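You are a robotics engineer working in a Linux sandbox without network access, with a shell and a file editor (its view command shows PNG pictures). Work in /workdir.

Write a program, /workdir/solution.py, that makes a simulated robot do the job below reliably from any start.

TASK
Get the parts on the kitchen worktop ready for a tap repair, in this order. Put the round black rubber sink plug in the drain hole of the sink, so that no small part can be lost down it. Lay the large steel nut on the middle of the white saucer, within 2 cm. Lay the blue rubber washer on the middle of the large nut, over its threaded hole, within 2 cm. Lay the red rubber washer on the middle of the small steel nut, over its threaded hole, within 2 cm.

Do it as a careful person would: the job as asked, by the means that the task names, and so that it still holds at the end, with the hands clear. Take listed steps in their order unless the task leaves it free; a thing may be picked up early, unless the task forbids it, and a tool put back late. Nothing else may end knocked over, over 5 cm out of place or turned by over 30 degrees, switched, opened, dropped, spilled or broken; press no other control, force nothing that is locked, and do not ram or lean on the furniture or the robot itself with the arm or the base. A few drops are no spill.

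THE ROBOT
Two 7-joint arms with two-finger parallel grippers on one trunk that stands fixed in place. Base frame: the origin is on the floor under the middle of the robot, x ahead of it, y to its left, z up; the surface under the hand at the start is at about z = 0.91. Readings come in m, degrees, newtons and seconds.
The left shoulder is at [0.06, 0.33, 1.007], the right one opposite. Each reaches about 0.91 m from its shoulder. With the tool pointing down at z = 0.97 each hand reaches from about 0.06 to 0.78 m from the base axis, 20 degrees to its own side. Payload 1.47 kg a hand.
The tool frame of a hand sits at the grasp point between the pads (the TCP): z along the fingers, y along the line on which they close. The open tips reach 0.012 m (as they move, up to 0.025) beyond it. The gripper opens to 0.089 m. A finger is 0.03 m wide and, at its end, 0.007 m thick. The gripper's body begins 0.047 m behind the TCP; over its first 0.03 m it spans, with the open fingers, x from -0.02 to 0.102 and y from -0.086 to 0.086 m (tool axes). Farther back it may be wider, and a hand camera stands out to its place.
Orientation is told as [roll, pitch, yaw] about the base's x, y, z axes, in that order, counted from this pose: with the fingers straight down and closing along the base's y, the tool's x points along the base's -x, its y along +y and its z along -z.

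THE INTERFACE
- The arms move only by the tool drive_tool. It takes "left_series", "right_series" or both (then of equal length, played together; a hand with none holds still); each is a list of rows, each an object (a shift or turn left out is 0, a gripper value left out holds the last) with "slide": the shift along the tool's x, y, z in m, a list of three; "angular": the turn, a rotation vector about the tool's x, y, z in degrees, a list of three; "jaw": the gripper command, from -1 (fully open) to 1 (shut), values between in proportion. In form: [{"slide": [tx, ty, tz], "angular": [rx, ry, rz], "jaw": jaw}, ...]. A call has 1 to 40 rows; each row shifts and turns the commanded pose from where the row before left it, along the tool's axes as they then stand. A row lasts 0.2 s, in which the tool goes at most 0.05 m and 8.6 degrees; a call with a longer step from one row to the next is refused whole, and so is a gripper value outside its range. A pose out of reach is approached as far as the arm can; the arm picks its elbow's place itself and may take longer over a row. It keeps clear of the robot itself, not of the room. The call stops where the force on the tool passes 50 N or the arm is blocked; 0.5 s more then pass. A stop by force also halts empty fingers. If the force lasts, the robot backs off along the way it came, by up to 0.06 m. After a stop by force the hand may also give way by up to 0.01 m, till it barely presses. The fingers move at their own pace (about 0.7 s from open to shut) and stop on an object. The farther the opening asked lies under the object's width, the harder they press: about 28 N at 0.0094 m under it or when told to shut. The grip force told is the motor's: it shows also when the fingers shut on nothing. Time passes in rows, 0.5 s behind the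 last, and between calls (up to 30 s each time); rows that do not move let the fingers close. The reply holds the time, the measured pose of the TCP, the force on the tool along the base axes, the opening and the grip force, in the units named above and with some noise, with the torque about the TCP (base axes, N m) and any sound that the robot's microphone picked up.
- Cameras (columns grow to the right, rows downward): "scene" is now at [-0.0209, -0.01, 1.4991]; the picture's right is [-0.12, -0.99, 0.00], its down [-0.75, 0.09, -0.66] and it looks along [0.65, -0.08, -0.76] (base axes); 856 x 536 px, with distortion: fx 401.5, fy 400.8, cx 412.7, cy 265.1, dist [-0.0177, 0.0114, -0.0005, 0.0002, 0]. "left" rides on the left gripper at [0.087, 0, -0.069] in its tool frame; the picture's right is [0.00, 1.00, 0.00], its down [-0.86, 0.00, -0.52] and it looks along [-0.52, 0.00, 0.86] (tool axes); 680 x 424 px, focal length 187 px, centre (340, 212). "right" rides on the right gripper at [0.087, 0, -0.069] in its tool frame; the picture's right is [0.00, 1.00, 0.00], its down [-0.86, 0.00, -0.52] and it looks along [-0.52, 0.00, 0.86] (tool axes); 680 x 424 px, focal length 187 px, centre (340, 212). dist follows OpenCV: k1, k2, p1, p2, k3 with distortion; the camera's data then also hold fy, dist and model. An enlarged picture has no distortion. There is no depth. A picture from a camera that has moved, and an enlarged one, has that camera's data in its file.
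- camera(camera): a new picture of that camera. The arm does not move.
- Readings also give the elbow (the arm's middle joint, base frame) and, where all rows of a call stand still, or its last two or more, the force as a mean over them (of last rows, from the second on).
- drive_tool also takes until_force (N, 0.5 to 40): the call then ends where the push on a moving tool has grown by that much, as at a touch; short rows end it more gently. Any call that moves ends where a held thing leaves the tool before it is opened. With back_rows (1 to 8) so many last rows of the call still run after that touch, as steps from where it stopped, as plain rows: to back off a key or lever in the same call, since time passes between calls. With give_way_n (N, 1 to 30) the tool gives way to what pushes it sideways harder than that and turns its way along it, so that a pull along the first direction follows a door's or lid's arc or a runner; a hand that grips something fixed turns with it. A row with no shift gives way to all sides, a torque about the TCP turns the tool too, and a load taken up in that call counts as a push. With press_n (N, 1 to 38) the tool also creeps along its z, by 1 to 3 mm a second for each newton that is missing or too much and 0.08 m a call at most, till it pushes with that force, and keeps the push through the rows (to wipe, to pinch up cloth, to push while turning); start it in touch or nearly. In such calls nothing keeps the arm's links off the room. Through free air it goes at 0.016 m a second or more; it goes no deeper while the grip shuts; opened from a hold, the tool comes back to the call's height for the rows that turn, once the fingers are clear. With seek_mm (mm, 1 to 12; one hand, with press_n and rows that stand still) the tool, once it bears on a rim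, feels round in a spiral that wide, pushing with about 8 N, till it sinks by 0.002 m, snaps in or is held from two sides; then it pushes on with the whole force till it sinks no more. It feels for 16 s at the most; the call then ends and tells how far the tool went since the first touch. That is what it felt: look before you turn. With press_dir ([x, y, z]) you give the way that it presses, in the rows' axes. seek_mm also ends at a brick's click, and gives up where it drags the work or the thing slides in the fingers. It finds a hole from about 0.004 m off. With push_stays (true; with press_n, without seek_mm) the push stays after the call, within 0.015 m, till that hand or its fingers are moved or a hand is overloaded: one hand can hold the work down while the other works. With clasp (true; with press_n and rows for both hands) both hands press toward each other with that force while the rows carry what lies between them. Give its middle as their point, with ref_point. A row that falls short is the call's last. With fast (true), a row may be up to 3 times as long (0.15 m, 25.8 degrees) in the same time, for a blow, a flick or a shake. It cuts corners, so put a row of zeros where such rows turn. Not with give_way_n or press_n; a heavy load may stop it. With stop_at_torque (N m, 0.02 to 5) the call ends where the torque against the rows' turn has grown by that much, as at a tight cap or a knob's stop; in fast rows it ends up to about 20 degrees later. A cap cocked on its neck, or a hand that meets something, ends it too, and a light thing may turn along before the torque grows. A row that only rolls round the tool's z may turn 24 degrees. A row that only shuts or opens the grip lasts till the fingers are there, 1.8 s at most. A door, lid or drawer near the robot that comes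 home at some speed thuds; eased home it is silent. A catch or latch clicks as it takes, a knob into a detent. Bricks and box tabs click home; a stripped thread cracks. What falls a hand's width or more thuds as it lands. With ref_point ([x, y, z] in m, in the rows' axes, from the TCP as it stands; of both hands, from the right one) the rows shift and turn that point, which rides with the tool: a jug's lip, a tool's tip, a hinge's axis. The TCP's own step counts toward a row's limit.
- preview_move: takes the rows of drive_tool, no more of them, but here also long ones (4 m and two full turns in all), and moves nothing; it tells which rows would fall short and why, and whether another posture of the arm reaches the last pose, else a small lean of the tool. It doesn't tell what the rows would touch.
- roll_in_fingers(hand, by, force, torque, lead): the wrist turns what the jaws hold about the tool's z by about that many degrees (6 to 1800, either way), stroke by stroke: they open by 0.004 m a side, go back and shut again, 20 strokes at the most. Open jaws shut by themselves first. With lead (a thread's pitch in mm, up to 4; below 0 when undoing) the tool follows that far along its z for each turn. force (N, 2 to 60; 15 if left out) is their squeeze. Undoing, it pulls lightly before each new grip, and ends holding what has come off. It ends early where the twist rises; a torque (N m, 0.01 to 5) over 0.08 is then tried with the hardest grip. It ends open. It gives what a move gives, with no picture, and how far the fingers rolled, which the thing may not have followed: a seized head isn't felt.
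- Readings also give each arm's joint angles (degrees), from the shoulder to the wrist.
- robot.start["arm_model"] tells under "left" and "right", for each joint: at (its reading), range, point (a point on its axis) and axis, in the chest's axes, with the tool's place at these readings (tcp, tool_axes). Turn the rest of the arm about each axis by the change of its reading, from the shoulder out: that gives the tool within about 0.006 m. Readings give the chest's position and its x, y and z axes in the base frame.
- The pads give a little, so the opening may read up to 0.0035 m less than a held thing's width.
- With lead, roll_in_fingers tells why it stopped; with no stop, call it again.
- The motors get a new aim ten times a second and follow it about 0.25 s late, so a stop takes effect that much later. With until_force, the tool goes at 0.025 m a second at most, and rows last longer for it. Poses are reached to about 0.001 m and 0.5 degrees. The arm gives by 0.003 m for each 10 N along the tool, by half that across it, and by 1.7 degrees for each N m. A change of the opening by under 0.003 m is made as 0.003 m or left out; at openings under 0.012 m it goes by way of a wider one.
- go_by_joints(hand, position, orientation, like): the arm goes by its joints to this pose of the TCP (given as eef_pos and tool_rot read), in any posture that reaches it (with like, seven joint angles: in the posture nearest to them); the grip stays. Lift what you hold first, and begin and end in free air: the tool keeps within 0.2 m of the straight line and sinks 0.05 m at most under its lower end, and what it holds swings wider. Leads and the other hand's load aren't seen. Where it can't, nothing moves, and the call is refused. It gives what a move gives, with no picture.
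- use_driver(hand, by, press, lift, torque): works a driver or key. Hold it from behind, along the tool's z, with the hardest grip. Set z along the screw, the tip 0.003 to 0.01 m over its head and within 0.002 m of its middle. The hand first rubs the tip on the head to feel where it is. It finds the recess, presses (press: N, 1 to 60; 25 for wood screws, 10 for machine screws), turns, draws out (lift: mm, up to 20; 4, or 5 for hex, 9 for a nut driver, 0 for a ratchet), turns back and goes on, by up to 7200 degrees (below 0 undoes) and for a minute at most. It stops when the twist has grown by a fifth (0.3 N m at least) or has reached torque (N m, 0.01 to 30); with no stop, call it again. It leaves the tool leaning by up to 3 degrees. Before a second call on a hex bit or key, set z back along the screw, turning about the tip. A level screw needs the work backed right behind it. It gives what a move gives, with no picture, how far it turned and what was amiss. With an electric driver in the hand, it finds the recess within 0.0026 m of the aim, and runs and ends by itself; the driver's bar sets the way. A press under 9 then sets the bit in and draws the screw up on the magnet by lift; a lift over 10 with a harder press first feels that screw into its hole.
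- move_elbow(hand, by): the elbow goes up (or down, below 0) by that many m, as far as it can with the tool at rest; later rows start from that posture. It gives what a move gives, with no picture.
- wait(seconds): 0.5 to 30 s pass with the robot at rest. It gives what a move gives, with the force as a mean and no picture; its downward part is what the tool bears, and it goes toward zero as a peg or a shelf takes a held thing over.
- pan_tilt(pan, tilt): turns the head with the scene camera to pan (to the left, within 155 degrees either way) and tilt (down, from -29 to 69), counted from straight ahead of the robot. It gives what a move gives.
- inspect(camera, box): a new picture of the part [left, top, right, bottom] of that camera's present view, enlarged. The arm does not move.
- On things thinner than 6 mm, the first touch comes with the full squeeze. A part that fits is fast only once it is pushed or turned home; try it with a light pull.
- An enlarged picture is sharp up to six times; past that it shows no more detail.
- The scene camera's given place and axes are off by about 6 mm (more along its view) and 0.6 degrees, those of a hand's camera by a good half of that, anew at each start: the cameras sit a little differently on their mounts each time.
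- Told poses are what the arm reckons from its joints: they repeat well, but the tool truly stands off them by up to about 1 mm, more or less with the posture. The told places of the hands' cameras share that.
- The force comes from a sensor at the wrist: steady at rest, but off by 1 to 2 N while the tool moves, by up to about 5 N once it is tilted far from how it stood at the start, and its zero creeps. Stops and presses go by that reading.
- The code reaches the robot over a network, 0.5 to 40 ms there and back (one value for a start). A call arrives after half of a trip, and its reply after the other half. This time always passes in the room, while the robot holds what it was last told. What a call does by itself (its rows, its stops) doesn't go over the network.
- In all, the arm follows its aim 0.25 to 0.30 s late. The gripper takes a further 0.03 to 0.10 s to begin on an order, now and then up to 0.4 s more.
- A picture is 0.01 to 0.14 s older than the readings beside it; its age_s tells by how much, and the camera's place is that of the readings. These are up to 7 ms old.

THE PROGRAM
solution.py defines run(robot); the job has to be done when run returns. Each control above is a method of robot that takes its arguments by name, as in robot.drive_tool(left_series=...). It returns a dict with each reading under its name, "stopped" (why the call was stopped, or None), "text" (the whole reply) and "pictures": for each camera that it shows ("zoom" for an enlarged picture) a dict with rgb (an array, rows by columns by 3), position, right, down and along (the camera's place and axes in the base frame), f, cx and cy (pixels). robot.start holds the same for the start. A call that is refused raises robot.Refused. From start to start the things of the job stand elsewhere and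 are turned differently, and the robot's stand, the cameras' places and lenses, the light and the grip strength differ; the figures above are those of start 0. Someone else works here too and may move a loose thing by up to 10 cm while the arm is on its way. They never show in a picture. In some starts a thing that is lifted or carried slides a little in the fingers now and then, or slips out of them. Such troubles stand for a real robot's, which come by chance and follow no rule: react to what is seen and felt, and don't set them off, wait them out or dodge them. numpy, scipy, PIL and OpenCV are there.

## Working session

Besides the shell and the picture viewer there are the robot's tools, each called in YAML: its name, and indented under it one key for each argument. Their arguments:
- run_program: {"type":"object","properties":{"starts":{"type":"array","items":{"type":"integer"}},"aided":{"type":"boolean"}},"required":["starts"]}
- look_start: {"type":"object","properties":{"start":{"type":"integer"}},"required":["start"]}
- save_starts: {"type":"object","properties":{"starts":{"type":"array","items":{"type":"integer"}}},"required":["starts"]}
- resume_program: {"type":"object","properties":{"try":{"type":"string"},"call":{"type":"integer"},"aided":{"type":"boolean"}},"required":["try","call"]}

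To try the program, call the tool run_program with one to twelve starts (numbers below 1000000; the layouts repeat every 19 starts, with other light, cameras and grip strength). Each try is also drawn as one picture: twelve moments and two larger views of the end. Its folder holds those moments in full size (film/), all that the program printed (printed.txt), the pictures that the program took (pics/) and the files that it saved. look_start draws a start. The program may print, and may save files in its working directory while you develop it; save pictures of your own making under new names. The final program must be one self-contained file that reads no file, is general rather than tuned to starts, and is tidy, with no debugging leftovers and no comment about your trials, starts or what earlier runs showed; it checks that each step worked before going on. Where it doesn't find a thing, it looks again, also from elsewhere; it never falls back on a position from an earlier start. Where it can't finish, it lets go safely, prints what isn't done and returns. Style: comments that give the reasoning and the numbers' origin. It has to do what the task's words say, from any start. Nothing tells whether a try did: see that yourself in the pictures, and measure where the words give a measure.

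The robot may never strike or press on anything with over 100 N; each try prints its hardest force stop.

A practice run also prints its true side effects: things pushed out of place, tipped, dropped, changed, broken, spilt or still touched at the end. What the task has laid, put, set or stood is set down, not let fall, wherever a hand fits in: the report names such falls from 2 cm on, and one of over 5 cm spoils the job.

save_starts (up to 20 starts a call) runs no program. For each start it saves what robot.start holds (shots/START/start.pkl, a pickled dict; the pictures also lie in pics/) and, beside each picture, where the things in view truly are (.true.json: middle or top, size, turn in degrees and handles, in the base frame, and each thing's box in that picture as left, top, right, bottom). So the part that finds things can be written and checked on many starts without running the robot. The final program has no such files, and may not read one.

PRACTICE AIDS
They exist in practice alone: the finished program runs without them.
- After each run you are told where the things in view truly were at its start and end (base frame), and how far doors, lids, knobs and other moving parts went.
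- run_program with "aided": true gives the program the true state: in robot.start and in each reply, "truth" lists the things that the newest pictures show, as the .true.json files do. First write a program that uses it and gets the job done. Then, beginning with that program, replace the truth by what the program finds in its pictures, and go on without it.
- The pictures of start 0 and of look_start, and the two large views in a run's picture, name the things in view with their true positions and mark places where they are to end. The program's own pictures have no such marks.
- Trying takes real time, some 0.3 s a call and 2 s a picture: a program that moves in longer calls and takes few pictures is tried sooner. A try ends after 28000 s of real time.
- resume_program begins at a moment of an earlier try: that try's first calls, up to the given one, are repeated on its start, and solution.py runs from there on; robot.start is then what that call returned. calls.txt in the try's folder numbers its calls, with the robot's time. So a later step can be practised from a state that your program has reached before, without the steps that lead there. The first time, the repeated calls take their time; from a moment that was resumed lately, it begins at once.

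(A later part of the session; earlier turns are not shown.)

```bash
cd /workdir; ls; ls dev src; wc -l src/*
```

```text
dev
pics
runs
shots
solution.py
src
start0
dev:
60_job_old.txt
aid.py
build.py
cal.pkl
calls.py
caps.py
carve.py
check.py
core.py
data.py
e1.py
e2.py
e3.py
ed.py
events.py
extra.json
falsefit.py
kin.py
lib0.py
log.py
m0.png
m1.png
m2.png
m3.png
m4.png
mock.py
mont.py
moves.pkl
occ.pkl
ortho.py
q.py
replay.py
show.py
showocc.py
sight.py
state.py
stress.py
t.png
t_drag.py
t_drop.py
t_probe.py
t_wash.py
tab.py
tab2.py
tile.py
tri.py
v.py
va.py
verb.py
x.py

src:
00_head.py
10_room.py
20_arm.py
30_hand.py
40_things.py
50_vision.py
60_job.py
   53 src/00_head.py
  114 src/10_room.py
  273 src/20_arm.py
  164 src/30_hand.py
  158 src/40_things.py
  188 src/50_vision.py
  549 src/60_job.py
 1499 total
```

```bash
cd /workdir; cat src/00_head.py src/10_room.py src/20_arm.py
```

```text
"""Get the parts on the kitchen worktop ready for a tap repair.

The sink plug goes in the drain, the large nut on the saucer, the blue washer on the large nut and
the red washer on the small nut, in this order.

The head camera finds the sink, which places a model of the fitted kitchen. Every move is planned
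against that model. A loose thing is looked for with the head and the hand cameras, and looked at
again from just above it before the fingers go down, since someone may have moved it. Heights are
felt, not trusted. A step counts as done only when a picture shows the thing in its place.

Lengths are in metres and angles in radians. A pose is [x, y, z, heading, tilt, roll] of the
TCP. The hand's camera is on the side that the heading points to, a positive tilt swings the
fingertips that way, and a positive roll swings them to the left of it.
"""
from collections import Counter, namedtuple
from contextlib import contextmanager, suppress
from dataclasses import dataclass, field, replace
from functools import partial
from itertools import islice

import cv2
import numpy as np
from scipy import ndimage
from scipy.spatial.distance import cdist
from scipy.spatial.transform import Rotation

HANDS = ("left", "right")
UP = np.array([0.0, 0.0, 1.0])
DEG = np.pi / 180
RANDOM = np.random.default_rng(0)


class Setback(Exception):
    """A step did not work; the message says why."""


class NoWay(Setback):
    """No way to the goal was found, and nothing has moved."""


class NotFound(Setback):
    """A search has come to nothing."""


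@contextmanager
def reported():
    """Print a setback and go on."""
    try:
        yield
    except Setback as why:
        print(f"Setback: {why}.")


# --------------------------------------------------------------------------------------------------
# The kitchen. Sizes were triangulated from pictures; x and y count from the middle of the drain,
# z from the floor. The robot stands square to the worktop, so only the drain's place is unknown.
# --------------------------------------------------------------------------------------------------

WORKTOP_Z, SHEET_Z, BASIN_Z = 0.910, 0.912, 0.767
FRONT_EDGE, BACK_WALL = -0.295, 0.31
SHEET = (-0.21, 0.25, -0.505, 0.22)             # the sink's steel sheet: x from, to, y from, to
BASIN = (-0.165, 0.165, -0.177, 0.18)

FIXTURE_BOXES = (                               # lowest corner, highest corner
    ((BACK_WALL, -3, 0), (3, 3, 3)),
    ((-3, 0.285, 0), (3, 3, 3)),                # left wall
    ((-0.85, 0.225, 0.6), (-0.42, 3, 1.45)),    # towels on it
    ((-0.34, -3, 0), (3, -1.31, 3)),            # tall cupboard with its handles
    ((-0.09, -3, 1.38), (3, 3, 3)),             # wall cupboards with their handles
    ((-0.34, -3, 0), (-0.29, 3, 0.87)),         # handles under the worktop
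    ((0.296, -0.468, 1.03), (3, -0.378, 1.12)),  # socket
    ((-0.017, 0.226, 0), (0.131, 3, 0.942)),    # sponge
)
FIXTURE_RODS = (                                # radius, corners of the middle line
    (0.023, (0.124, -0.319, 0.9), (0.124, -0.319, 1.062)),                          # tap
    (0.013, (0.135, -0.319, 1.062), (0.03, -0.319, 1.072)),                         # lever
    (0.014, (0.115, -0.3, 1.016), (0.024, -0.098, 1.051), (0.024, -0.1, 1.035)),    # spout
    (0.014, (0.106, -0.277, 1.02), (0.106, -0.277, 0.955), (0.091, -0.248, 0.955),  # cloth on it
     (0.091, -0.248, 1.025), (0.077, -0.219, 1.03), (0.077, -0.219, 0.955),
     (0.062, -0.19, 0.955), (0.062, -0.19, 1.035)),
    (0.02, (0.28, -0.423, 1.075), (0.3, -0.423, 1.075)),                            # mains plug
    (0.007, (0.27, -0.423, 1.075), (0.245, -0.423, 1.066), (0.228, -0.424, 1.035),  # its cord
     (0.238, -0.43, 0.975), (0.255, -0.47, 0.925), (0.245, -0.56, 0.915), (0.165, -0.895, 0.915)),
    (0.088, (0.135, -0.98, 0.9), (0.135, -0.98, 1.09)),                             # kettle
    (0.03, (0.159, -1.094, 0.95), (0.159, -1.094, 1.14)),                           # its handle
    (0.02, (0.055, -1.052, 0.948), (0.1, -1.01, 0.948)),                            # its switch
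    (0.036, (0.19, 0.255, 0.9), (0.19, 0.255, 1.15)),                               # two bottles
    (0.03, (0.273, 0.229, 0.9), (0.273, 0.229, 1.12)),
)


def inset(xy, rectangle):
    """How far points lie inside a rectangle (negative outside)."""
    x0, x1, y0, y1 = rectangle
    x, y = xy[..., 0], xy[..., 1]
    return np.minimum(np.minimum(x - x0, x1 - x), np.minimum(y - y0, y1 - y))


def from_box(points, low, high):
    beyond = np.maximum(low - points, points - high)
    return np.linalg.norm(np.maximum(beyond, 0), axis=-1) + np.minimum(beyond.max(-1), 0)


def from_line(points, a, b):
    along = np.subtract(b, a)
    share = np.clip((points - a) @ along / (along @ along), 0, 1)
    return np.linalg.norm(points - a - share[..., None] * along, axis=-1)


class Field:
    """A distance function tabulated on a grid, so that whole paths are quickly checked."""

    def __init__(self, distance, low, high, cell):
        self.low, self.cell = np.array(low), cell
        axes = [np.arange(a, b + cell, cell) for a, b in zip(low, high)]
        grid = np.stack(np.meshgrid(*axes, indexing="ij"), -1)
        self.table = distance(grid.reshape(-1, 3)).reshape(grid.shape[:3]).astype(np.float32)

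    def __call__(self, points):
        index = np.moveaxis((points - self.low) / self.cell, -1, 0)
        return ndimage.map_coordinates(self.table, index, order=1, mode="nearest")


class Kitchen:
    """Distances from points in the base frame to the furniture."""

    def __init__(self, drain_xy):
        self.origin = np.array([*drain_xy, 0.0])
        self.field = Field(self.tabulate, (-0.9, -1.4, 0.72), (0.34, 0.32, 1.5), 0.0125)

    @staticmethod
    def tabulate(points):
        distance = np.min([from_box(points, *box) for box in FIXTURE_BOXES], axis=0)
        for radius, *corners in FIXTURE_RODS:
            for a, b in zip(corners, corners[1:]):
                distance = np.minimum(distance, from_line(points, a, b) - radius)
        return distance

    def from_fixtures(self, points):
        return self.field(points - self.origin)

    def from_counter(self, points):
        """Distance to the worktop and to the walls and floor of the basin."""
        local = points - self.origin
        aside = np.maximum(inset(local, BASIN), FRONT_EDGE - local[..., 0])
        above = local[..., 2] - SHEET_Z
        rim = np.where((aside > 0) & (above > 0), np.hypot(aside, above), np.maximum(aside, above))
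        return np.minimum(rim, local[..., 2] - BASIN_Z)

    def surface(self, xy):
        """Height of the counter or of the basin's floor at these places."""
        local = xy[..., :2] - self.origin[:2]
        return np.select([inset(local, BASIN) > 0, inset(local, SHEET) > 0], [BASIN_Z, SHEET_Z], WORKTOP_Z)

    def fall(self, points):
        """How far a thing that slipped at these points might fall; near the front edge, to the floor."""
        local = points - self.origin
        ground = np.where(inset(local, BASIN) > -0.02, BASIN_Z, WORKTOP_Z)
        return local[..., 2] - ground * np.clip((local[..., 0] - FRONT_EDGE) / 0.06, 0, 1)

    def share_in_sight(self, eyes, point):
        """For each eye, how much of a plug's breadth round the point no furniture hides."""
        rim = point + 0.02 * np.array([(1, 0, 0.4), (-1, 0, 0.4), (0, 1, 0.4), (0, -1, 0.4), (0, 0, 1)])
        rays = np.linspace(rim[:, None], eyes, 30)
        return (np.minimum(self.from_fixtures(rays), self.from_counter(rays)).min(0) > 0.002).mean(0)


# --------------------------------------------------------------------------------------------------
# The robot's body, as balls. Shapes were measured from its outline in pictures.
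# --------------------------------------------------------------------------------------------------

FULL_OPENING = 0.089
FINGER_WIDTH, FINGER_TIP = 0.03, 0.007
CAMERA_IN_TOOL = np.array([0.087, 0.0, -0.069])
CAMERA_SQUINT = 31 * DEG                        # by which the hand's camera looks at the fingers
HEAD_AND_MAST = (0.09, (-0.102, 0, 0.7), (-0.102, 0, 1.45), (-0.03, 0, 1.5))

LINK_RODS = (                                   # left arm: joint (from 0) that carries it, radius, line
    (1, 0.058, (0, -0.06, 0), (0, -0.06, 0.1), (0, 0, 0.11), (0, 0, 0.24)),
    (2, 0.052, (0, 0, -0.05), (0.052, -0.015, 0), (0.052, 0.07, 0)),
    (3, 0.05, (0, 0.07, 0), (-0.078, 0.05, 0.09), (-0.078, 0, 0.12), (-0.078, 0, 0.2)),
    (4, 0.04, (0, 0, -0.15), (0, 0.055, -0.07), (0, 0.055, 0)),
    (5, 0.04, (0, 0.03, 0), (0, -0.015, 0), (-0.076, 0, 0), (-0.076, 0, 0.08)),
)
HAND_RODS = (                                   # in the tool's axes: radius, line
    (0.042, (0, 0, -0.17), (0, 0, -0.13)),                                  # flange
    (0.035, (0, -0.02, -0.105), (0, 0.02, -0.105)),                         # body
    (0.026, (0, -0.029, -0.07), (0, 0.029, -0.07)),
    (0.014, (0, -0.05, -0.145), (0, 0.05, -0.145)),                         # connectors
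    (0.02, (-0.04, 0, -0.082), (-0.04, 0, -0.102)),                         # box on the back
    (0.011, (0.04, 0, -0.112), (0.078, 0, -0.085)),                         # camera bracket
    (0.021, (0.088, 0, -0.072), (0.088, 0, -0.073)),                        # camera
)


def tip_length(opening):
    """How far the fingertips stand out beyond the TCP, felt on the worktop at these openings."""
    return np.interp(opening, (0, 0.008, 0.027, 0.036, 0.045, 0.058, 0.071, 0.089),
                     (0.0243, 0.0251, 0.025, 0.0245, 0.0234, 0.0214, 0.0186, 0.0123))


def balls_along(radius, *corners):
    """Rows of [x, y, z, radius] that lie close enough together to fill a bent rod."""
    centres = [corners[0]]
    for a, b in zip(corners, corners[1:]):
        count = int(np.linalg.norm(np.subtract(b, a)) / max(radius, 0.014)) + 1
        centres.extend(np.linspace(a, b, count + 1)[1:])
    return np.column_stack([centres, np.full(len(centres), radius)])


def finger_balls(opening):
    """A finger thickens from its tip up to the knee of its linkage."""
    tip, balls = tip_length(opening), []
    for side in (-1, 1):
        for radius, x, (y0, z0), (y1, z1) in ((0.008, -0.008, (0.002, 0.008), (0.011, 0.035)),
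                                              (0.008, 0.008, (0.002, 0.008), (0.011, 0.035)),
                                              (0.016, 0.0, (0.01, 0.048), (0.03, 0.072))):
            balls.append(balls_along(radius, (x, side * (opening / 2 + y0), tip - z0),
                                     (x, side * (opening / 2 + y1), tip - z1)))
    return np.vstack(balls)


def tool_axes(poses):
    """The tool's x, y and z axes, as columns."""
    (ch, ct, cr), (sh, st, sr) = (np.moveaxis(f(poses[..., 3:]), -1, 0) for f in (np.cos, np.sin))
    ahead = np.stack([ch, sh, 0 * ch], -1)
    left = np.stack([-sh * cr, ch * cr, sr], -1)
    up = np.stack([sh * sr, -ch * sr, cr], -1)
    ct, st = ct[..., None], st[..., None]
    return np.stack([ct * ahead + st * up, -left, st * ahead - ct * up], -1)


def as_poses(positions, axes):
    x, y, z = np.moveaxis(axes, (-1, -2), (0, 1))
    angles = np.arctan2(y[0], -y[1]), np.arctan2(x[2], -z[2]), -np.arcsin(y[2])
    return np.concatenate([positions, np.stack(angles, -1)], -1)


def shifted(poses, shift):
    poses = np.array(poses, float)
    poses[..., :3] += shift
    return poses


def between(start, end):
    """The step from pose to pose, with the heading turning the shorter way."""
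    step = end - start
    step[..., 3] = (step[..., 3] + np.pi) % (2 * np.pi) - np.pi
    return step


def stride(step):
    """Size of a step between poses: a radian of turn moves the wrist by about 0.2 m."""
    return np.linalg.norm(step * (1, 1, 1, 0.2, 0.2, 0.2), axis=-1)


class Arm:
    """Kinematics of one arm, for many postures at once."""

    def __init__(self, model, chest, side):
        # Turn the given joints back, from the wrist inward, to get the arm at zero readings.
        points = np.vstack([model["point"], model["tcp"]]) + chest
        axes = np.vstack([model["axis"], model["tool_axes"]]).astype(float)
        axes /= np.linalg.norm(axes, axis=1, keepdims=True)
        for joint in range(6, -1, -1):
            undo = Rotation.from_rotvec(-axes[joint] * model["at"][joint] * DEG)
            points[joint + 1:] = undo.apply(points[joint + 1:] - points[joint]) + points[joint]
            axes[joint + 1:] = undo.apply(axes[joint + 1:])
        self.points, self.axes, self.tool = points, axes[:7], axes[7:].T
        self.shoulder, self.side = points[1], side
        self.skew = np.cross(np.eye(3), self.axes[:, None])
        self.limits = np.array(model["range"]) * DEG
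        self.limits[3, 0] = 28 * DEG            # the elbow is straight at 23 degrees
        self.limits[5] = (-88 * DEG, 135 * DEG)  # folded further, the hand meets the forearm
        self.links = [(joint, balls_along(*rod) * (1, side, 1, 1)) for joint, *rod in LINK_RODS]
        self.hand = np.vstack([balls_along(*rod) for rod in HAND_RODS])

    def frames(self, joints):
        """Origins and axes of the seven links and of the tool, for rows of joint angles."""
        angle = joints[..., None, None]
        turns = np.eye(3) + np.sin(angle) * self.skew + (1 - np.cos(angle)) * (self.skew @ self.skew)
        origins, axes = [np.tile(self.points[0], (len(joints), 1))], [turns[:, 0]]
        for joint in range(1, 8):
            origins.append(origins[-1] + axes[-1] @ (self.points[joint] - self.points[joint - 1]))
            axes.append(axes[-1] @ (turns[:, joint] if joint < 7 else self.tool))
        return np.stack(origins, 1), np.stack(axes, 1)

    def follow(self, joints, paths):
        """Postures along paths (count, steps, 6), and how far the tool stays behind each pose.

        drive_tool takes the least joint motion that follows its rows, and so does this.
        """
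        joints = np.broadcast_to(joints, (len(paths), 7))
        postures, misses = [], []
        for poses in paths.swapaxes(0, 1):
            for _ in range(2):
                origins, axes = self.frames(joints)
                hinges = (axes[:, :7] @ self.axes[..., None])[..., 0]
                jacobian = np.concatenate([np.cross(hinges, origins[:, 7:] - origins[:, :7]),
                                           0.3 * hinges], 2)
                twist = np.cross(axes[:, 7], tool_axes(poses), axis=1).sum(2) / 2
                error = np.hstack([poses[:, :3] - origins[:, 7], 0.3 * twist])
                damped = jacobian.swapaxes(1, 2) @ jacobian + 1e-4 * np.eye(6)
                change = (jacobian @ np.linalg.solve(damped, error[..., None]))[..., 0]
                joints = joints + np.clip(change, -0.3, 0.3)
            postures.append(joints)
            misses.append(np.linalg.norm(error, axis=1))
        return np.stack(postures, 1), np.stack(misses, 1)

    def balls(self, joints, fingers):
        """Centres (postures, balls, 3), radii, and the part each ball is of: 0 arm, 1 hand, 2 finger."""
        origins, axes = self.frames(joints)
        groups = self.links + [(7, self.hand), (7, fingers)]
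        centres = [origins[:, None, i] + balls[:, :3] @ axes[:, i].swapaxes(1, 2) for i, balls in groups]
        parts = np.repeat([0] * len(self.links) + [1, 2], [len(balls) for _, balls in groups])
        return np.concatenate(centres, 1), np.concatenate([balls[:, 3] for _, balls in groups]), parts


# --------------------------------------------------------------------------------------------------
# Planning
# --------------------------------------------------------------------------------------------------

LEAST_ROOM = 0.008      # covers the error of the kitchen's model and of its place
TIGHT_ROOM = 0.002      # has to do for a grasp that cannot be had with more; the hand feels its way
AMPLE_ROOM = 0.035      # more than this is not worth a detour
ARM_MARGIN = 0.01       # extra for the links, whose touch the wrist's sensor would not feel
SELF_MARGIN = 0.03      # extra toward the robot's own body, where it stops short by itself
TRAVEL_HEIGHT = 0.026   # extra under travelling fingers: so high is the tallest loose thing


def subdivide(corners, step):
    """Poses along straight legs between corners (count, corners, 6), at most a step apart."""
    legs = [corners[:, :1]]
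    for a, b in zip(corners.swapaxes(0, 1), corners.swapaxes(0, 1)[1:]):
        share = np.linspace(0, 1, int(stride(b - a).max() / step) + 2)[1:, None]
        legs.append(a[:, None] + share * (b - a)[:, None])
    return np.concatenate(legs, 1)


class Planner:
    """Finds ways for one arm from where it stands."""

    def __init__(self, kitchen, arm, joints, pose, fingers, other_arm=()):
        self.kitchen, self.arm, self.joints, self.pose, self.fingers = kitchen, arm, joints, pose, fingers
        body = np.array([*balls_along(*HEAD_AND_MAST), *other_arm])
        self.from_body = Field(lambda points: (cdist(points, body[:, :3]) - body[:, 3]).min(1),
                               (-0.4, -1, 0.7), (0.95, 1.2, 1.6), 0.04)

    def room(self, postures, misses, travelling=True):
        """Least clearance in each posture; being out of reach or near a joint's end counts too."""
        joints = postures.reshape(-1, 7)
        centres, radii, parts = self.arm.balls(joints, self.fingers)
        counter = self.kitchen.from_counter(centres) - radii
        # The counter's height is well known, so a little more than the travel height is ample.
        counter[:, parts == 2] = 3 * (counter[:, parts == 2] - TRAVEL_HEIGHT) if travelling else np.inf
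        furniture = np.minimum(self.kitchen.from_fixtures(centres) - radii, counter)
        distance = np.minimum(furniture - ARM_MARGIN * (parts == 0),
                              self.from_body(centres) - radii - SELF_MARGIN)
        own_shoulder = np.linalg.norm(centres[:, parts > 0] - self.arm.shoulder, axis=2).min(1) - 0.14
        slack = np.minimum(joints - self.arm.limits[:, 0], self.arm.limits[:, 1] - joints).min(1)
        # Twisted past a right angle, the upper arm tends to roll over into a posture with little range.
        twist = 0.012 + 0.04 * np.maximum(100 * DEG - np.abs(joints[:, 2]), 0)
        room = np.min([distance.min(1), own_shoulder, 0.1 * slack, twist,
                       AMPLE_ROOM * (1.5 - misses.ravel() / 0.004)], axis=0)
        return np.minimum(room, AMPLE_ROOM).reshape(misses.shape)

    def unwound(self, poses):
        """The poses with headings that keep the last joint nearest to the middle of its range."""
        def bearing(pose):
            return np.arctan2(pose[..., 1] - self.arm.shoulder[1], pose[..., 0] - self.arm.shoulder[0])
        middle = self.pose[3] - self.arm.side * self.joints[6] + bearing(poses) - bearing(self.pose)
        poses = np.array(poses)
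        poses[..., 3] += 2 * np.pi * np.round((middle - poses[..., 3]) / (2 * np.pi))
        return poses

    def rate(self, options):
        """Least room of each option (count, poses, 6): a pose to travel to and the approach from it."""
        options = self.unwound(options)
        way = np.linspace(self.pose, options[:, 0], 16, axis=1)
        postures, misses = self.arm.follow(self.joints, np.concatenate([way, options], 1))
        postures, misses = postures[:, 16:], misses[:, 16:]
        return np.minimum(self.room(postures[:, :1], misses[:, :1])[:, 0],
                          self.room(postures, misses, travelling=False).min(1))

    def judge(self, corners, step, fall=None):
        """Cost of ways through these corners, their poses, and the room at each pose."""
        paths = subdivide(corners, step)
        room = self.room(*self.arm.follow(self.joints, paths))
        steps = stride(np.diff(paths, axis=1))
        risk = 30 * np.minimum(fall(paths[:, 1:, :3]), 0.4) if fall else 0
        pinch = (1 - room[:, 1:] / AMPLE_ROOM) ** 2
        # A way may start or end in a tighter place than is allowed, provided that it gets no tighter.
        least = np.minimum(room[:, 0], np.maximum(room[:, -1], TIGHT_ROOM)) - 0.001
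        breach = np.maximum(np.minimum(LEAST_ROOM, least) - room.min(1), 0)
        cost = (steps * (1 + 12 * pinch + risk)).sum(1) + 300 * breach
        return cost, breach, paths, room

    def route(self, goal, way_in, fall):
        """Corners of a clear way to the goal, or None. With a load, fall tells where a slip would be bad.

        Corners are drawn at random round a first guess, and drawn again round the best of them.
        The guesses are the straight line and, out of a tight place, the way that led into it.
        """
        goal = self.unwound(goal)
        direct = np.array([[self.pose, goal]])
        _, (breach,), (path,), (room,) = self.judge(direct, 0.01)
        falls = fall(path[:, :3]) if fall else np.zeros(2)
        if (breach == 0 and room.min() > min(*room[[0, -1]], 0.025) - 0.002
                and falls.max() < falls[[0, -1]].max() + 0.02):
            return direct[0]
        guesses = [(np.linspace(self.pose, goal, 4), 1.0), (np.linspace(self.pose, goal, 5), 1.5)]
        if way_in is not None:
            back = self.unwound(way_in[-2::-1][:3])
            guesses.insert(1, (np.vstack([self.pose, back, (back[-1] + goal) / 2, goal]), 0.4))
        for mean, spread in guesses:
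            scatter = np.zeros_like(mean)
            scatter[1:-1] = spread * np.array([0.08, 0.08, 0.05, 0.5, 0.25, 0.08])
            best = mean[None]
            for _ in range(10):
                # Each corner is drawn with a spread of its own, so that a good one may stay put.
                draws = RANDOM.normal(mean, scatter * RANDOM.uniform(0, 1.6, (60, len(mean), 1)))
                corners = np.concatenate([best, draws])
                best = corners[np.argsort(self.judge(corners, 0.03, fall)[0])[:8]]
                mean, scatter = best.mean(0), 0.5 * scatter + 0.5 * best.std(0)
            cost, breach, _, _ = self.judge(best, 0.008, fall)
            if breach[cost.argmin()] == 0:
                return best[cost.argmin()]
        return None

    def legs(self, corners):
        """The end and the least room of each leg; none turns by so much that its way is in doubt."""
        _, _, (path,), (room,) = self.judge(corners[None], 0.008)
        first = 0
        for index in range(1, len(path)):
            at_corner = np.isclose(path[index], corners[1:]).all(1).any()
            if at_corner or abs(path[index, 3] - path[first, 3]) > 150 * DEG:
                yield path[index], room[first:index + 1].min()
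                first = index
```

```bash
cd /workdir; cat src/30_hand.py src/40_things.py
```

```text
# --------------------------------------------------------------------------------------------------
# Moving a hand
# --------------------------------------------------------------------------------------------------

TOOL_AT_REST = np.diag([-1.0, 1.0, -1.0])       # the tool's axes at roll, pitch and yaw zero
BRISK, GENTLE, CREEP = 0.028, 0.01, 0.003       # strides of a row; 0.03 is the longest turn allowed
TOUCH = 2.5                                     # N, just over the force sensor's error in motion
BUMP = 10                                       # N, over its error with the tool tilted far as well
CAREFUL_ROOM = 0.02                             # with less room, a leg goes slowly and feels for a bump


class Hand:
    """One arm and its gripper. The readings are shared with the other hand and kept up to date."""

    def __init__(self, robot, readings, name, kitchen):
        self.robot, self.readings, self.name, self.kitchen = robot, readings, name, kitchen
        self.side = 1 if name == "left" else -1
        self.arm = Arm(readings["arm_model"][name], readings["chest position"], self.side)
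        self.other = None
        self.aim = self.pose                    # the commanded pose, from which rows count
        self.way_in = None                      # the corners of its last long way
        self.parked = False
        self.asked = FULL_OPENING
        self.camera_error = np.zeros(3)
        self.camera_fit = 0.2                   # how well the fingers bore that out; chance gives 0.1
        self.load = np.zeros((0, 4))            # balls round a held thing, in the tool's axes

    def reading(self, what):
        return np.array(self.readings[f"{self.name}_{what}"], float)

    @property
    def position(self):
        return self.reading("eef_pos")

    @property
    def axes(self):
        return Rotation.from_euler("xyz", self.reading("tool_rot") * DEG).as_matrix() @ TOOL_AT_REST

    @property
    def eye(self):
        return self.position + self.axes @ CAMERA_IN_TOOL

    @property
    def pose(self):
        return as_poses(self.position, self.axes)

    @property
    def joints(self):
        return self.reading("joint angles") * DEG

    @property
    def opening(self):
        return float(self.reading("width"))

    @property
    def holding(self):
        """Empty fingers reach the opening that was asked; the least squeeze used is 0.004."""
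        return self.opening > self.asked + 0.0015

    def balls(self):
        centres, radii, _ = self.arm.balls(self.joints[None], finger_balls(self.opening))
        return np.column_stack([centres[0], radii])

    def planner(self, opening=None, alone=False):
        fingers = np.vstack([finger_balls(opening or self.opening), self.load])
        return Planner(self.kitchen, self.arm, self.joints, self.pose, fingers,
                       () if alone else self.other.balls())

    def drive(self, rows, **options):
        """Play the rows, 40 to a call, and return why they were stopped, or None."""
        self.parked = False
        for first in range(0, len(rows), 40):
            try:
                reply = self.robot.drive_tool(**{f"{self.name}_series": rows[first:first + 40]}, **options)
            except self.robot.Refused as why:
                return f"refused: {why}"
            self.readings.update(reply)
            if reply["stopped"]:
                return reply["stopped"]
        return None

    def set_opening(self, opening):
        if opening != self.asked:
            self.asked = opening
            self.drive([{"jaw": 1 - 2 * opening / FULL_OPENING}])

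    def glide(self, goal, step, **options):
        """Go straight to a pose, turning the shorter way, and return why it stopped, or None."""
        start = goal - between(self.aim, goal)
        poses = subdivide(np.array([[start, goal]]), step)[0]
        axes = tool_axes(poses)
        slides = np.einsum("nij,ni->nj", axes[:-1], np.diff(poses[:, :3], axis=0))
        turns = Rotation.from_matrix(axes[:-1].swapaxes(1, 2) @ axes[1:]).as_rotvec() / DEG
        rows = []
        for slide, turn in zip(slides, turns):
            parts = int(np.linalg.norm(turn) / 8.5) + 1
            rows += parts * [{"slide": (slide / parts).tolist(), "angular": (turn / parts).tolist()}]
        stopped = self.drive(rows, **options)
        # After a stop the robot counts from the place on the line that the tool got to.
        line = np.linspace(start, goal, 400)
        self.aim = line[stride(between(line, self.pose)).argmin() if stopped else -1]
        return stopped

    def go(self, goal, careful=True):
        """Go straight to a pose through free air; back off and complain if something is in the way."""
        start, held = self.aim, self.holding
        stopped = self.glide(goal, GENTLE, until_force=BUMP) if careful else self.glide(goal, BRISK)
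        if stopped and not (held and not self.holding):
            back = between(self.aim, start)
            self.glide(self.aim + back * min(1, 0.02 / (stride(back) + 1e-6)), GENTLE)
        # Taking over a share of a small miss keeps the rows' rounding from adding up.
        miss = between(self.aim, self.pose)
        self.aim = self.aim + miss * (0.3 if stride(miss) < 0.004 else 1)
        if held and not self.holding:
            raise Setback("it slipped out of the fingers")
        if stopped:
            raise Setback(f"the {self.name} hand was stopped on its way")
        if stride(miss) > 0.01:
            raise Setback(f"the {self.name} hand fell short of its aim")

    def feel_down(self, depth, force=TOUCH):
        """Sink by up to this depth, and tell whether something was touched."""
        return self.glide(shifted(self.aim, -depth * UP), CREEP, until_force=force) is not None

    def travel(self, options, merits, fall=None):
        """Go to the first pose of the best option that a way leads to, and return its index."""
        planner = self.planner()
        merits = np.array(merits, float)
        for _ in range(4):
            if merits.max() == -np.inf:
                break
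            best = merits.argmax()
            corners = planner.route(options[best, 0], self.way_in, fall)
            if corners is not None:
                if stride(corners[-1] - corners[0]) > 0.08:
                    self.way_in = corners
                for corner, room in planner.legs(corners):
                    self.go(corner, careful=room < CAREFUL_ROOM)
                return best
            # Options much like this one would be shut off in the same way.
            goals = planner.unwound(options[:, 0])
            merits[stride(goals - goals[best]) < 0.08] = -np.inf
        raise NoWay(f"no clear way for the {self.name} hand")

    def park(self):
        """Draw the hand back to its own side, with the wrist unwound and the elbow up."""
        if self.parked:
            return
        options = np.array([[[x, self.side * y, z, turn * DEG, 0, 0]] for x in (0.22, 0.28, 0.34)
                            for y in (0.12, 0.2, 0.28, 0.36, 0.44, 0.52) for z in (1.02, 1.1)
                            for turn in range(-120, 121, 40)])
        room = self.planner().rate(options)
        aside = self.side * options[:, 0, 1] - options[:, 0, 0]
        self.travel(options, merit(room, 0.02 * aside - 0.002 * np.abs(options[:, 0, 3])))
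        if abs(self.joints[2]) < 90 * DEG:
            self.readings.update(self.robot.move_elbow(hand=self.name, by=0.1))
        self.parked = True


def merit(room, liking, least=LEAST_ROOM):
    """Rank options by their room plus a liking, in metres of room that it is worth."""
    return np.where(room >= least, room + liking, -np.inf)


# --------------------------------------------------------------------------------------------------
# The loose things and how they are held. Sizes were measured in enlarged pictures.
# --------------------------------------------------------------------------------------------------

@dataclass(frozen=True)
class Grasp:
    width: float        # of the part between the fingers
    opening: float      # of the fingers on their way down
    squeeze: float      # how much under the width they are asked to shut: 8 N on rubber, 28 N on steel
    ledge: float        # height of what the open fingertips come down on
    gap: float          # by which the fingertips rise again; off a thin ring they would ride over it
    slant: float        # by how much the edge of a tilted fingertip may rise where it holds
    tilts: range        # degrees
    tilt_cost: float    # metres of room that a radian less of tilt is worth
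    rolls: tuple = (0,)
    shares: tuple = (0,)    # places along the pads, from -1 to 1


@dataclass(frozen=True)
class Kind:
    name: str
    radius: float
    height: float
    outlines: tuple     # the level outlines by which it is known: distance from its axis, height
    colour: str
    least_fit: float    # between the fit that it has in pictures and that of other shapes of its colour
    sides: int = 0      # 0 if it is round
    top: tuple = ()     # where other things may lie on it: distances from its axis, heights there
    leans: tuple = (0, 0)   # degrees between which it may lean after a fall
    grasp: Grasp = None


@dataclass
class Sighting:
    foot: np.ndarray    # the middle of its underside
    turn: float = 0.0   # heading that a flat of a nut faces
    size: float = 1.0   # over 1 if it looks larger, and so is nearer, than was supposed
    fit: float = 1.0    # share of its outlines that the picture bore out
    lean: np.ndarray = field(default_factory=partial(np.zeros, 3))      # a rotation vector, from level

    @property
    def axes(self):
        return Rotation.from_rotvec(self.lean).as_matrix()

    @property
    def tilt(self):
        return np.linalg.norm(self.lean)


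# The plug is taken by its knob, which allows the steep tilts that get under and behind the tap.
PLUG = Kind("sink plug", 0.027, 0.026, ((0.026, 0.005), (0.0076, 0.0245)), "black", 0.4, leans=(0, 25),
            grasp=Grasp(0.015, 0.028, 0.009, 0.007, 0, 0.008, range(-35, 66, 10), 0.004, (-25, 0, 25)))
# On its back it rests on knob and rim, leaning by 46 degrees, and is taken across the disc.
TIPPED_PLUG = Kind("tipped plug", 0.027, 0.005, ((0.0265, 0.005),), "black", 0.5, leans=(38, 55),
                   grasp=Grasp(0.053, 0.07, 0.007, -0.015, 0, 0.003, range(20, 81, 10), -0.05))
LARGE_NUT = Kind("large nut", 0.0145, 0.013, ((0.0126, 0.0125), (0.006, 0.0125)), "steel", 0.4, sides=6,
                 top=((0, 0.0135), (0.013, 0.013)), leans=(0, 35),
                 grasp=Grasp(0.025, 0.041, 0.009, 0, 0.004, 0.004, range(-30, 31, 10), 0.08))
SMALL_NUT = Kind("small nut", 0.009, 0.008, ((0.008, 0.0075), (0.0036, 0.0075)), "steel", 0.52, sides=6,
                 top=((0, 0.0085), (0.008, 0.008)))
RING_GRASP = partial(Grasp, squeeze=0.0036, ledge=0, gap=0, slant=0.0015, tilts=range(-32, 33, 8),
                     tilt_cost=0.08, shares=(-0.6, 0, 0.6))
BLUE_WASHER = Kind("blue washer", 0.0175, 0.003, ((0.0175, 0.002), (0.0069, 0.002)), "blue", 0.3,
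                   leans=(0, 48), grasp=RING_GRASP(0.0342, 0.048))
RED_WASHER = Kind("red washer", 0.012, 0.003, ((0.0118, 0.002), (0.0046, 0.002)), "red", 0.3,
                  leans=(0, 48), grasp=RING_GRASP(0.0228, 0.037))
SAUCER = Kind("saucer", 0.06, 0.018, ((0.0585, 0.0145), (0.0343, 0.0045)), "white", 0.3,
              top=((0.029, 0.06), (0.0045, 0.018)))
DRAIN = Kind("drain", 0.035, 0.0, ((0.0343, 0.0), (0.0207, 0.0)), "steel", 0.35, top=((0.035,), (0.0,)))
# The key tag is no part of the job, but the fingers must miss it.
KEY_TAG = Kind("key tag", 0.016, 0.003, ((0.0155, 0.002),), "green", 0.5)

LOOSE = (PLUG, SAUCER, LARGE_NUT, SMALL_NUT, BLUE_WASHER, RED_WASHER, KEY_TAG)

# A thing, where it goes, and how far off the middle it may lie. That is less than the task's 0.02,
# so that the plug covers the whole hole and the washers lie firmly over the threads.
Step = namedtuple("Step", "kind target tolerance")
STEPS = (Step(PLUG, DRAIN, 0.005), Step(LARGE_NUT, SAUCER, 0.01),
         Step(BLUE_WASHER, LARGE_NUT, 0.008), Step(RED_WASHER, SMALL_NUT, 0.006))

FEEL = 0.008            # the last stretch, which is made straight down and by touch
HOVER = 0.036           # from here the hand's camera has the thing in the middle of its picture
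HEADINGS = np.arange(0, 360, 15)


def all_stances(headings, tilts, rolls=(0,), shares=(0,)):
    """Ways to hold a thing: rows of heading, tilt, roll, and where along the pads it sits (-1 to 1)."""
    return np.stack(np.meshgrid(headings, tilts, rolls, shares), -1).reshape(-1, 4) * (DEG, DEG, DEG, 1)


def upright(tilt):
    """The axis of a held thing, in the tool's axes; the pads square it up, whatever the roll."""
    return np.stack([np.sin(tilt), 0 * tilt, -np.cos(tilt)], -1)


def foot_in_tool(kind, stances):
    """Where the foot of a well-held thing is, in the tool's axes.

    A tilted fingertip has one corner lowest; the thing has to be near enough to that corner
    for the pad to reach down its side. Of two rolled fingers, one comes down before the other.
    """
    grasp, (_, tilt, roll, share) = kind.grasp, stances.T
    way, rise = np.where(tilt < 0, -1, 1), np.abs(np.tan(tilt)) + 1e-6
    first, last = -grasp.slant * rise, np.minimum(FINGER_WIDTH * np.cos(tilt), grasp.slant / rise)
    ahead = (way * (first + last) + share * (last - first)) / 2
    below = grasp.ledge + grasp.gap + (grasp.opening / 2 + FINGER_TIP) * np.abs(np.sin(roll))
    return np.stack([ahead * np.cos(tilt) - below * np.sin(tilt) - way * FINGER_WIDTH / 2, 0 * tilt,
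                     ahead * np.sin(tilt) + below * np.cos(tilt) + tip_length(grasp.width)], -1)


def approaches(kind, place, stances, held=None):
    """For each stance: the pose to hover at, halfway, where feeling begins, and with the thing in place."""
    empty = held is None
    held = foot_in_tool(kind, stances) if empty else held
    axes = place.axes @ tool_axes(np.insert(stances[:, :3], [0, 0, 0], 0, axis=1))
    gripped = 0.75 * kind.height                # the height at which rolled fingers straddle it
    middle = np.einsum("nij,nj->ni", axes, held + gripped * upright(stances[:, 1]))
    poses = as_poses(place.foot + gripped * place.axes[:, 2] - middle, axes)
    # Back out along the fingers, but rise enough to travel even when they lie nearly flat.
    back = -HOVER * axes[..., 2]
    back[:, 2] = np.maximum(back[:, 2], 0.024)
    hover = shifted(poses, 0.005 * UP + back)
    # A held thing may have slid down in the fingers, so feeling begins higher with one.
    near = shifted(poses, (1 if empty else 2) * FEEL * UP)
    return np.stack([hover, (hover + near) / 2, near, poses], 1)


def squared(kind, sighting, stances):
    """The stances turned by as little as it takes for the pads to meet two flats of a nut."""
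    stances = np.array(stances)
    if kind.sides:
        pitch = 2 * np.pi / kind.sides
        stances[..., 0] -= (stances[..., 0] - sighting.turn) % pitch - pitch / 2
    return stances


def fingertips(poses, grasp):
    """Points (poses, points, 3) that the fingertips sweep as they close."""
    points = np.array([(x * FINGER_WIDTH / 2, side * y, tip_length(grasp.width)) for x in (-1, 0, 1)
                       for side in (-1, 1) for y in (grasp.width / 2, grasp.opening / 2 + FINGER_TIP)])
    return poses[:, None, :3] + points @ tool_axes(poses).swapaxes(1, 2)


def finger_room(poses, opening, neighbours):
    """Room between the fingertips and (kind, sighting) pairs; those are seen closely, so it counts triple."""
    axes = tool_axes(poses)
    tips = poses[:, :3] + tip_length(opening) * axes[..., 2]
    room = np.full(len(poses), AMPLE_ROOM)
    for kind, sighting in neighbours:
        offset = (sighting.foot - tips) * (1, 1, 0)
        across = np.abs((offset * axes[..., 1]).sum(1))
        along = np.sqrt(np.maximum((offset ** 2).sum(1) - across ** 2, 0))
        outer = opening / 2 + FINGER_TIP + 0.4 * kind.height
        distance = np.hypot(np.maximum(along - FINGER_WIDTH / 2, 0), np.maximum(across - outer, 0))
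        room = np.minimum(room, LEAST_ROOM + 3 * (distance - kind.radius))
    return room
```

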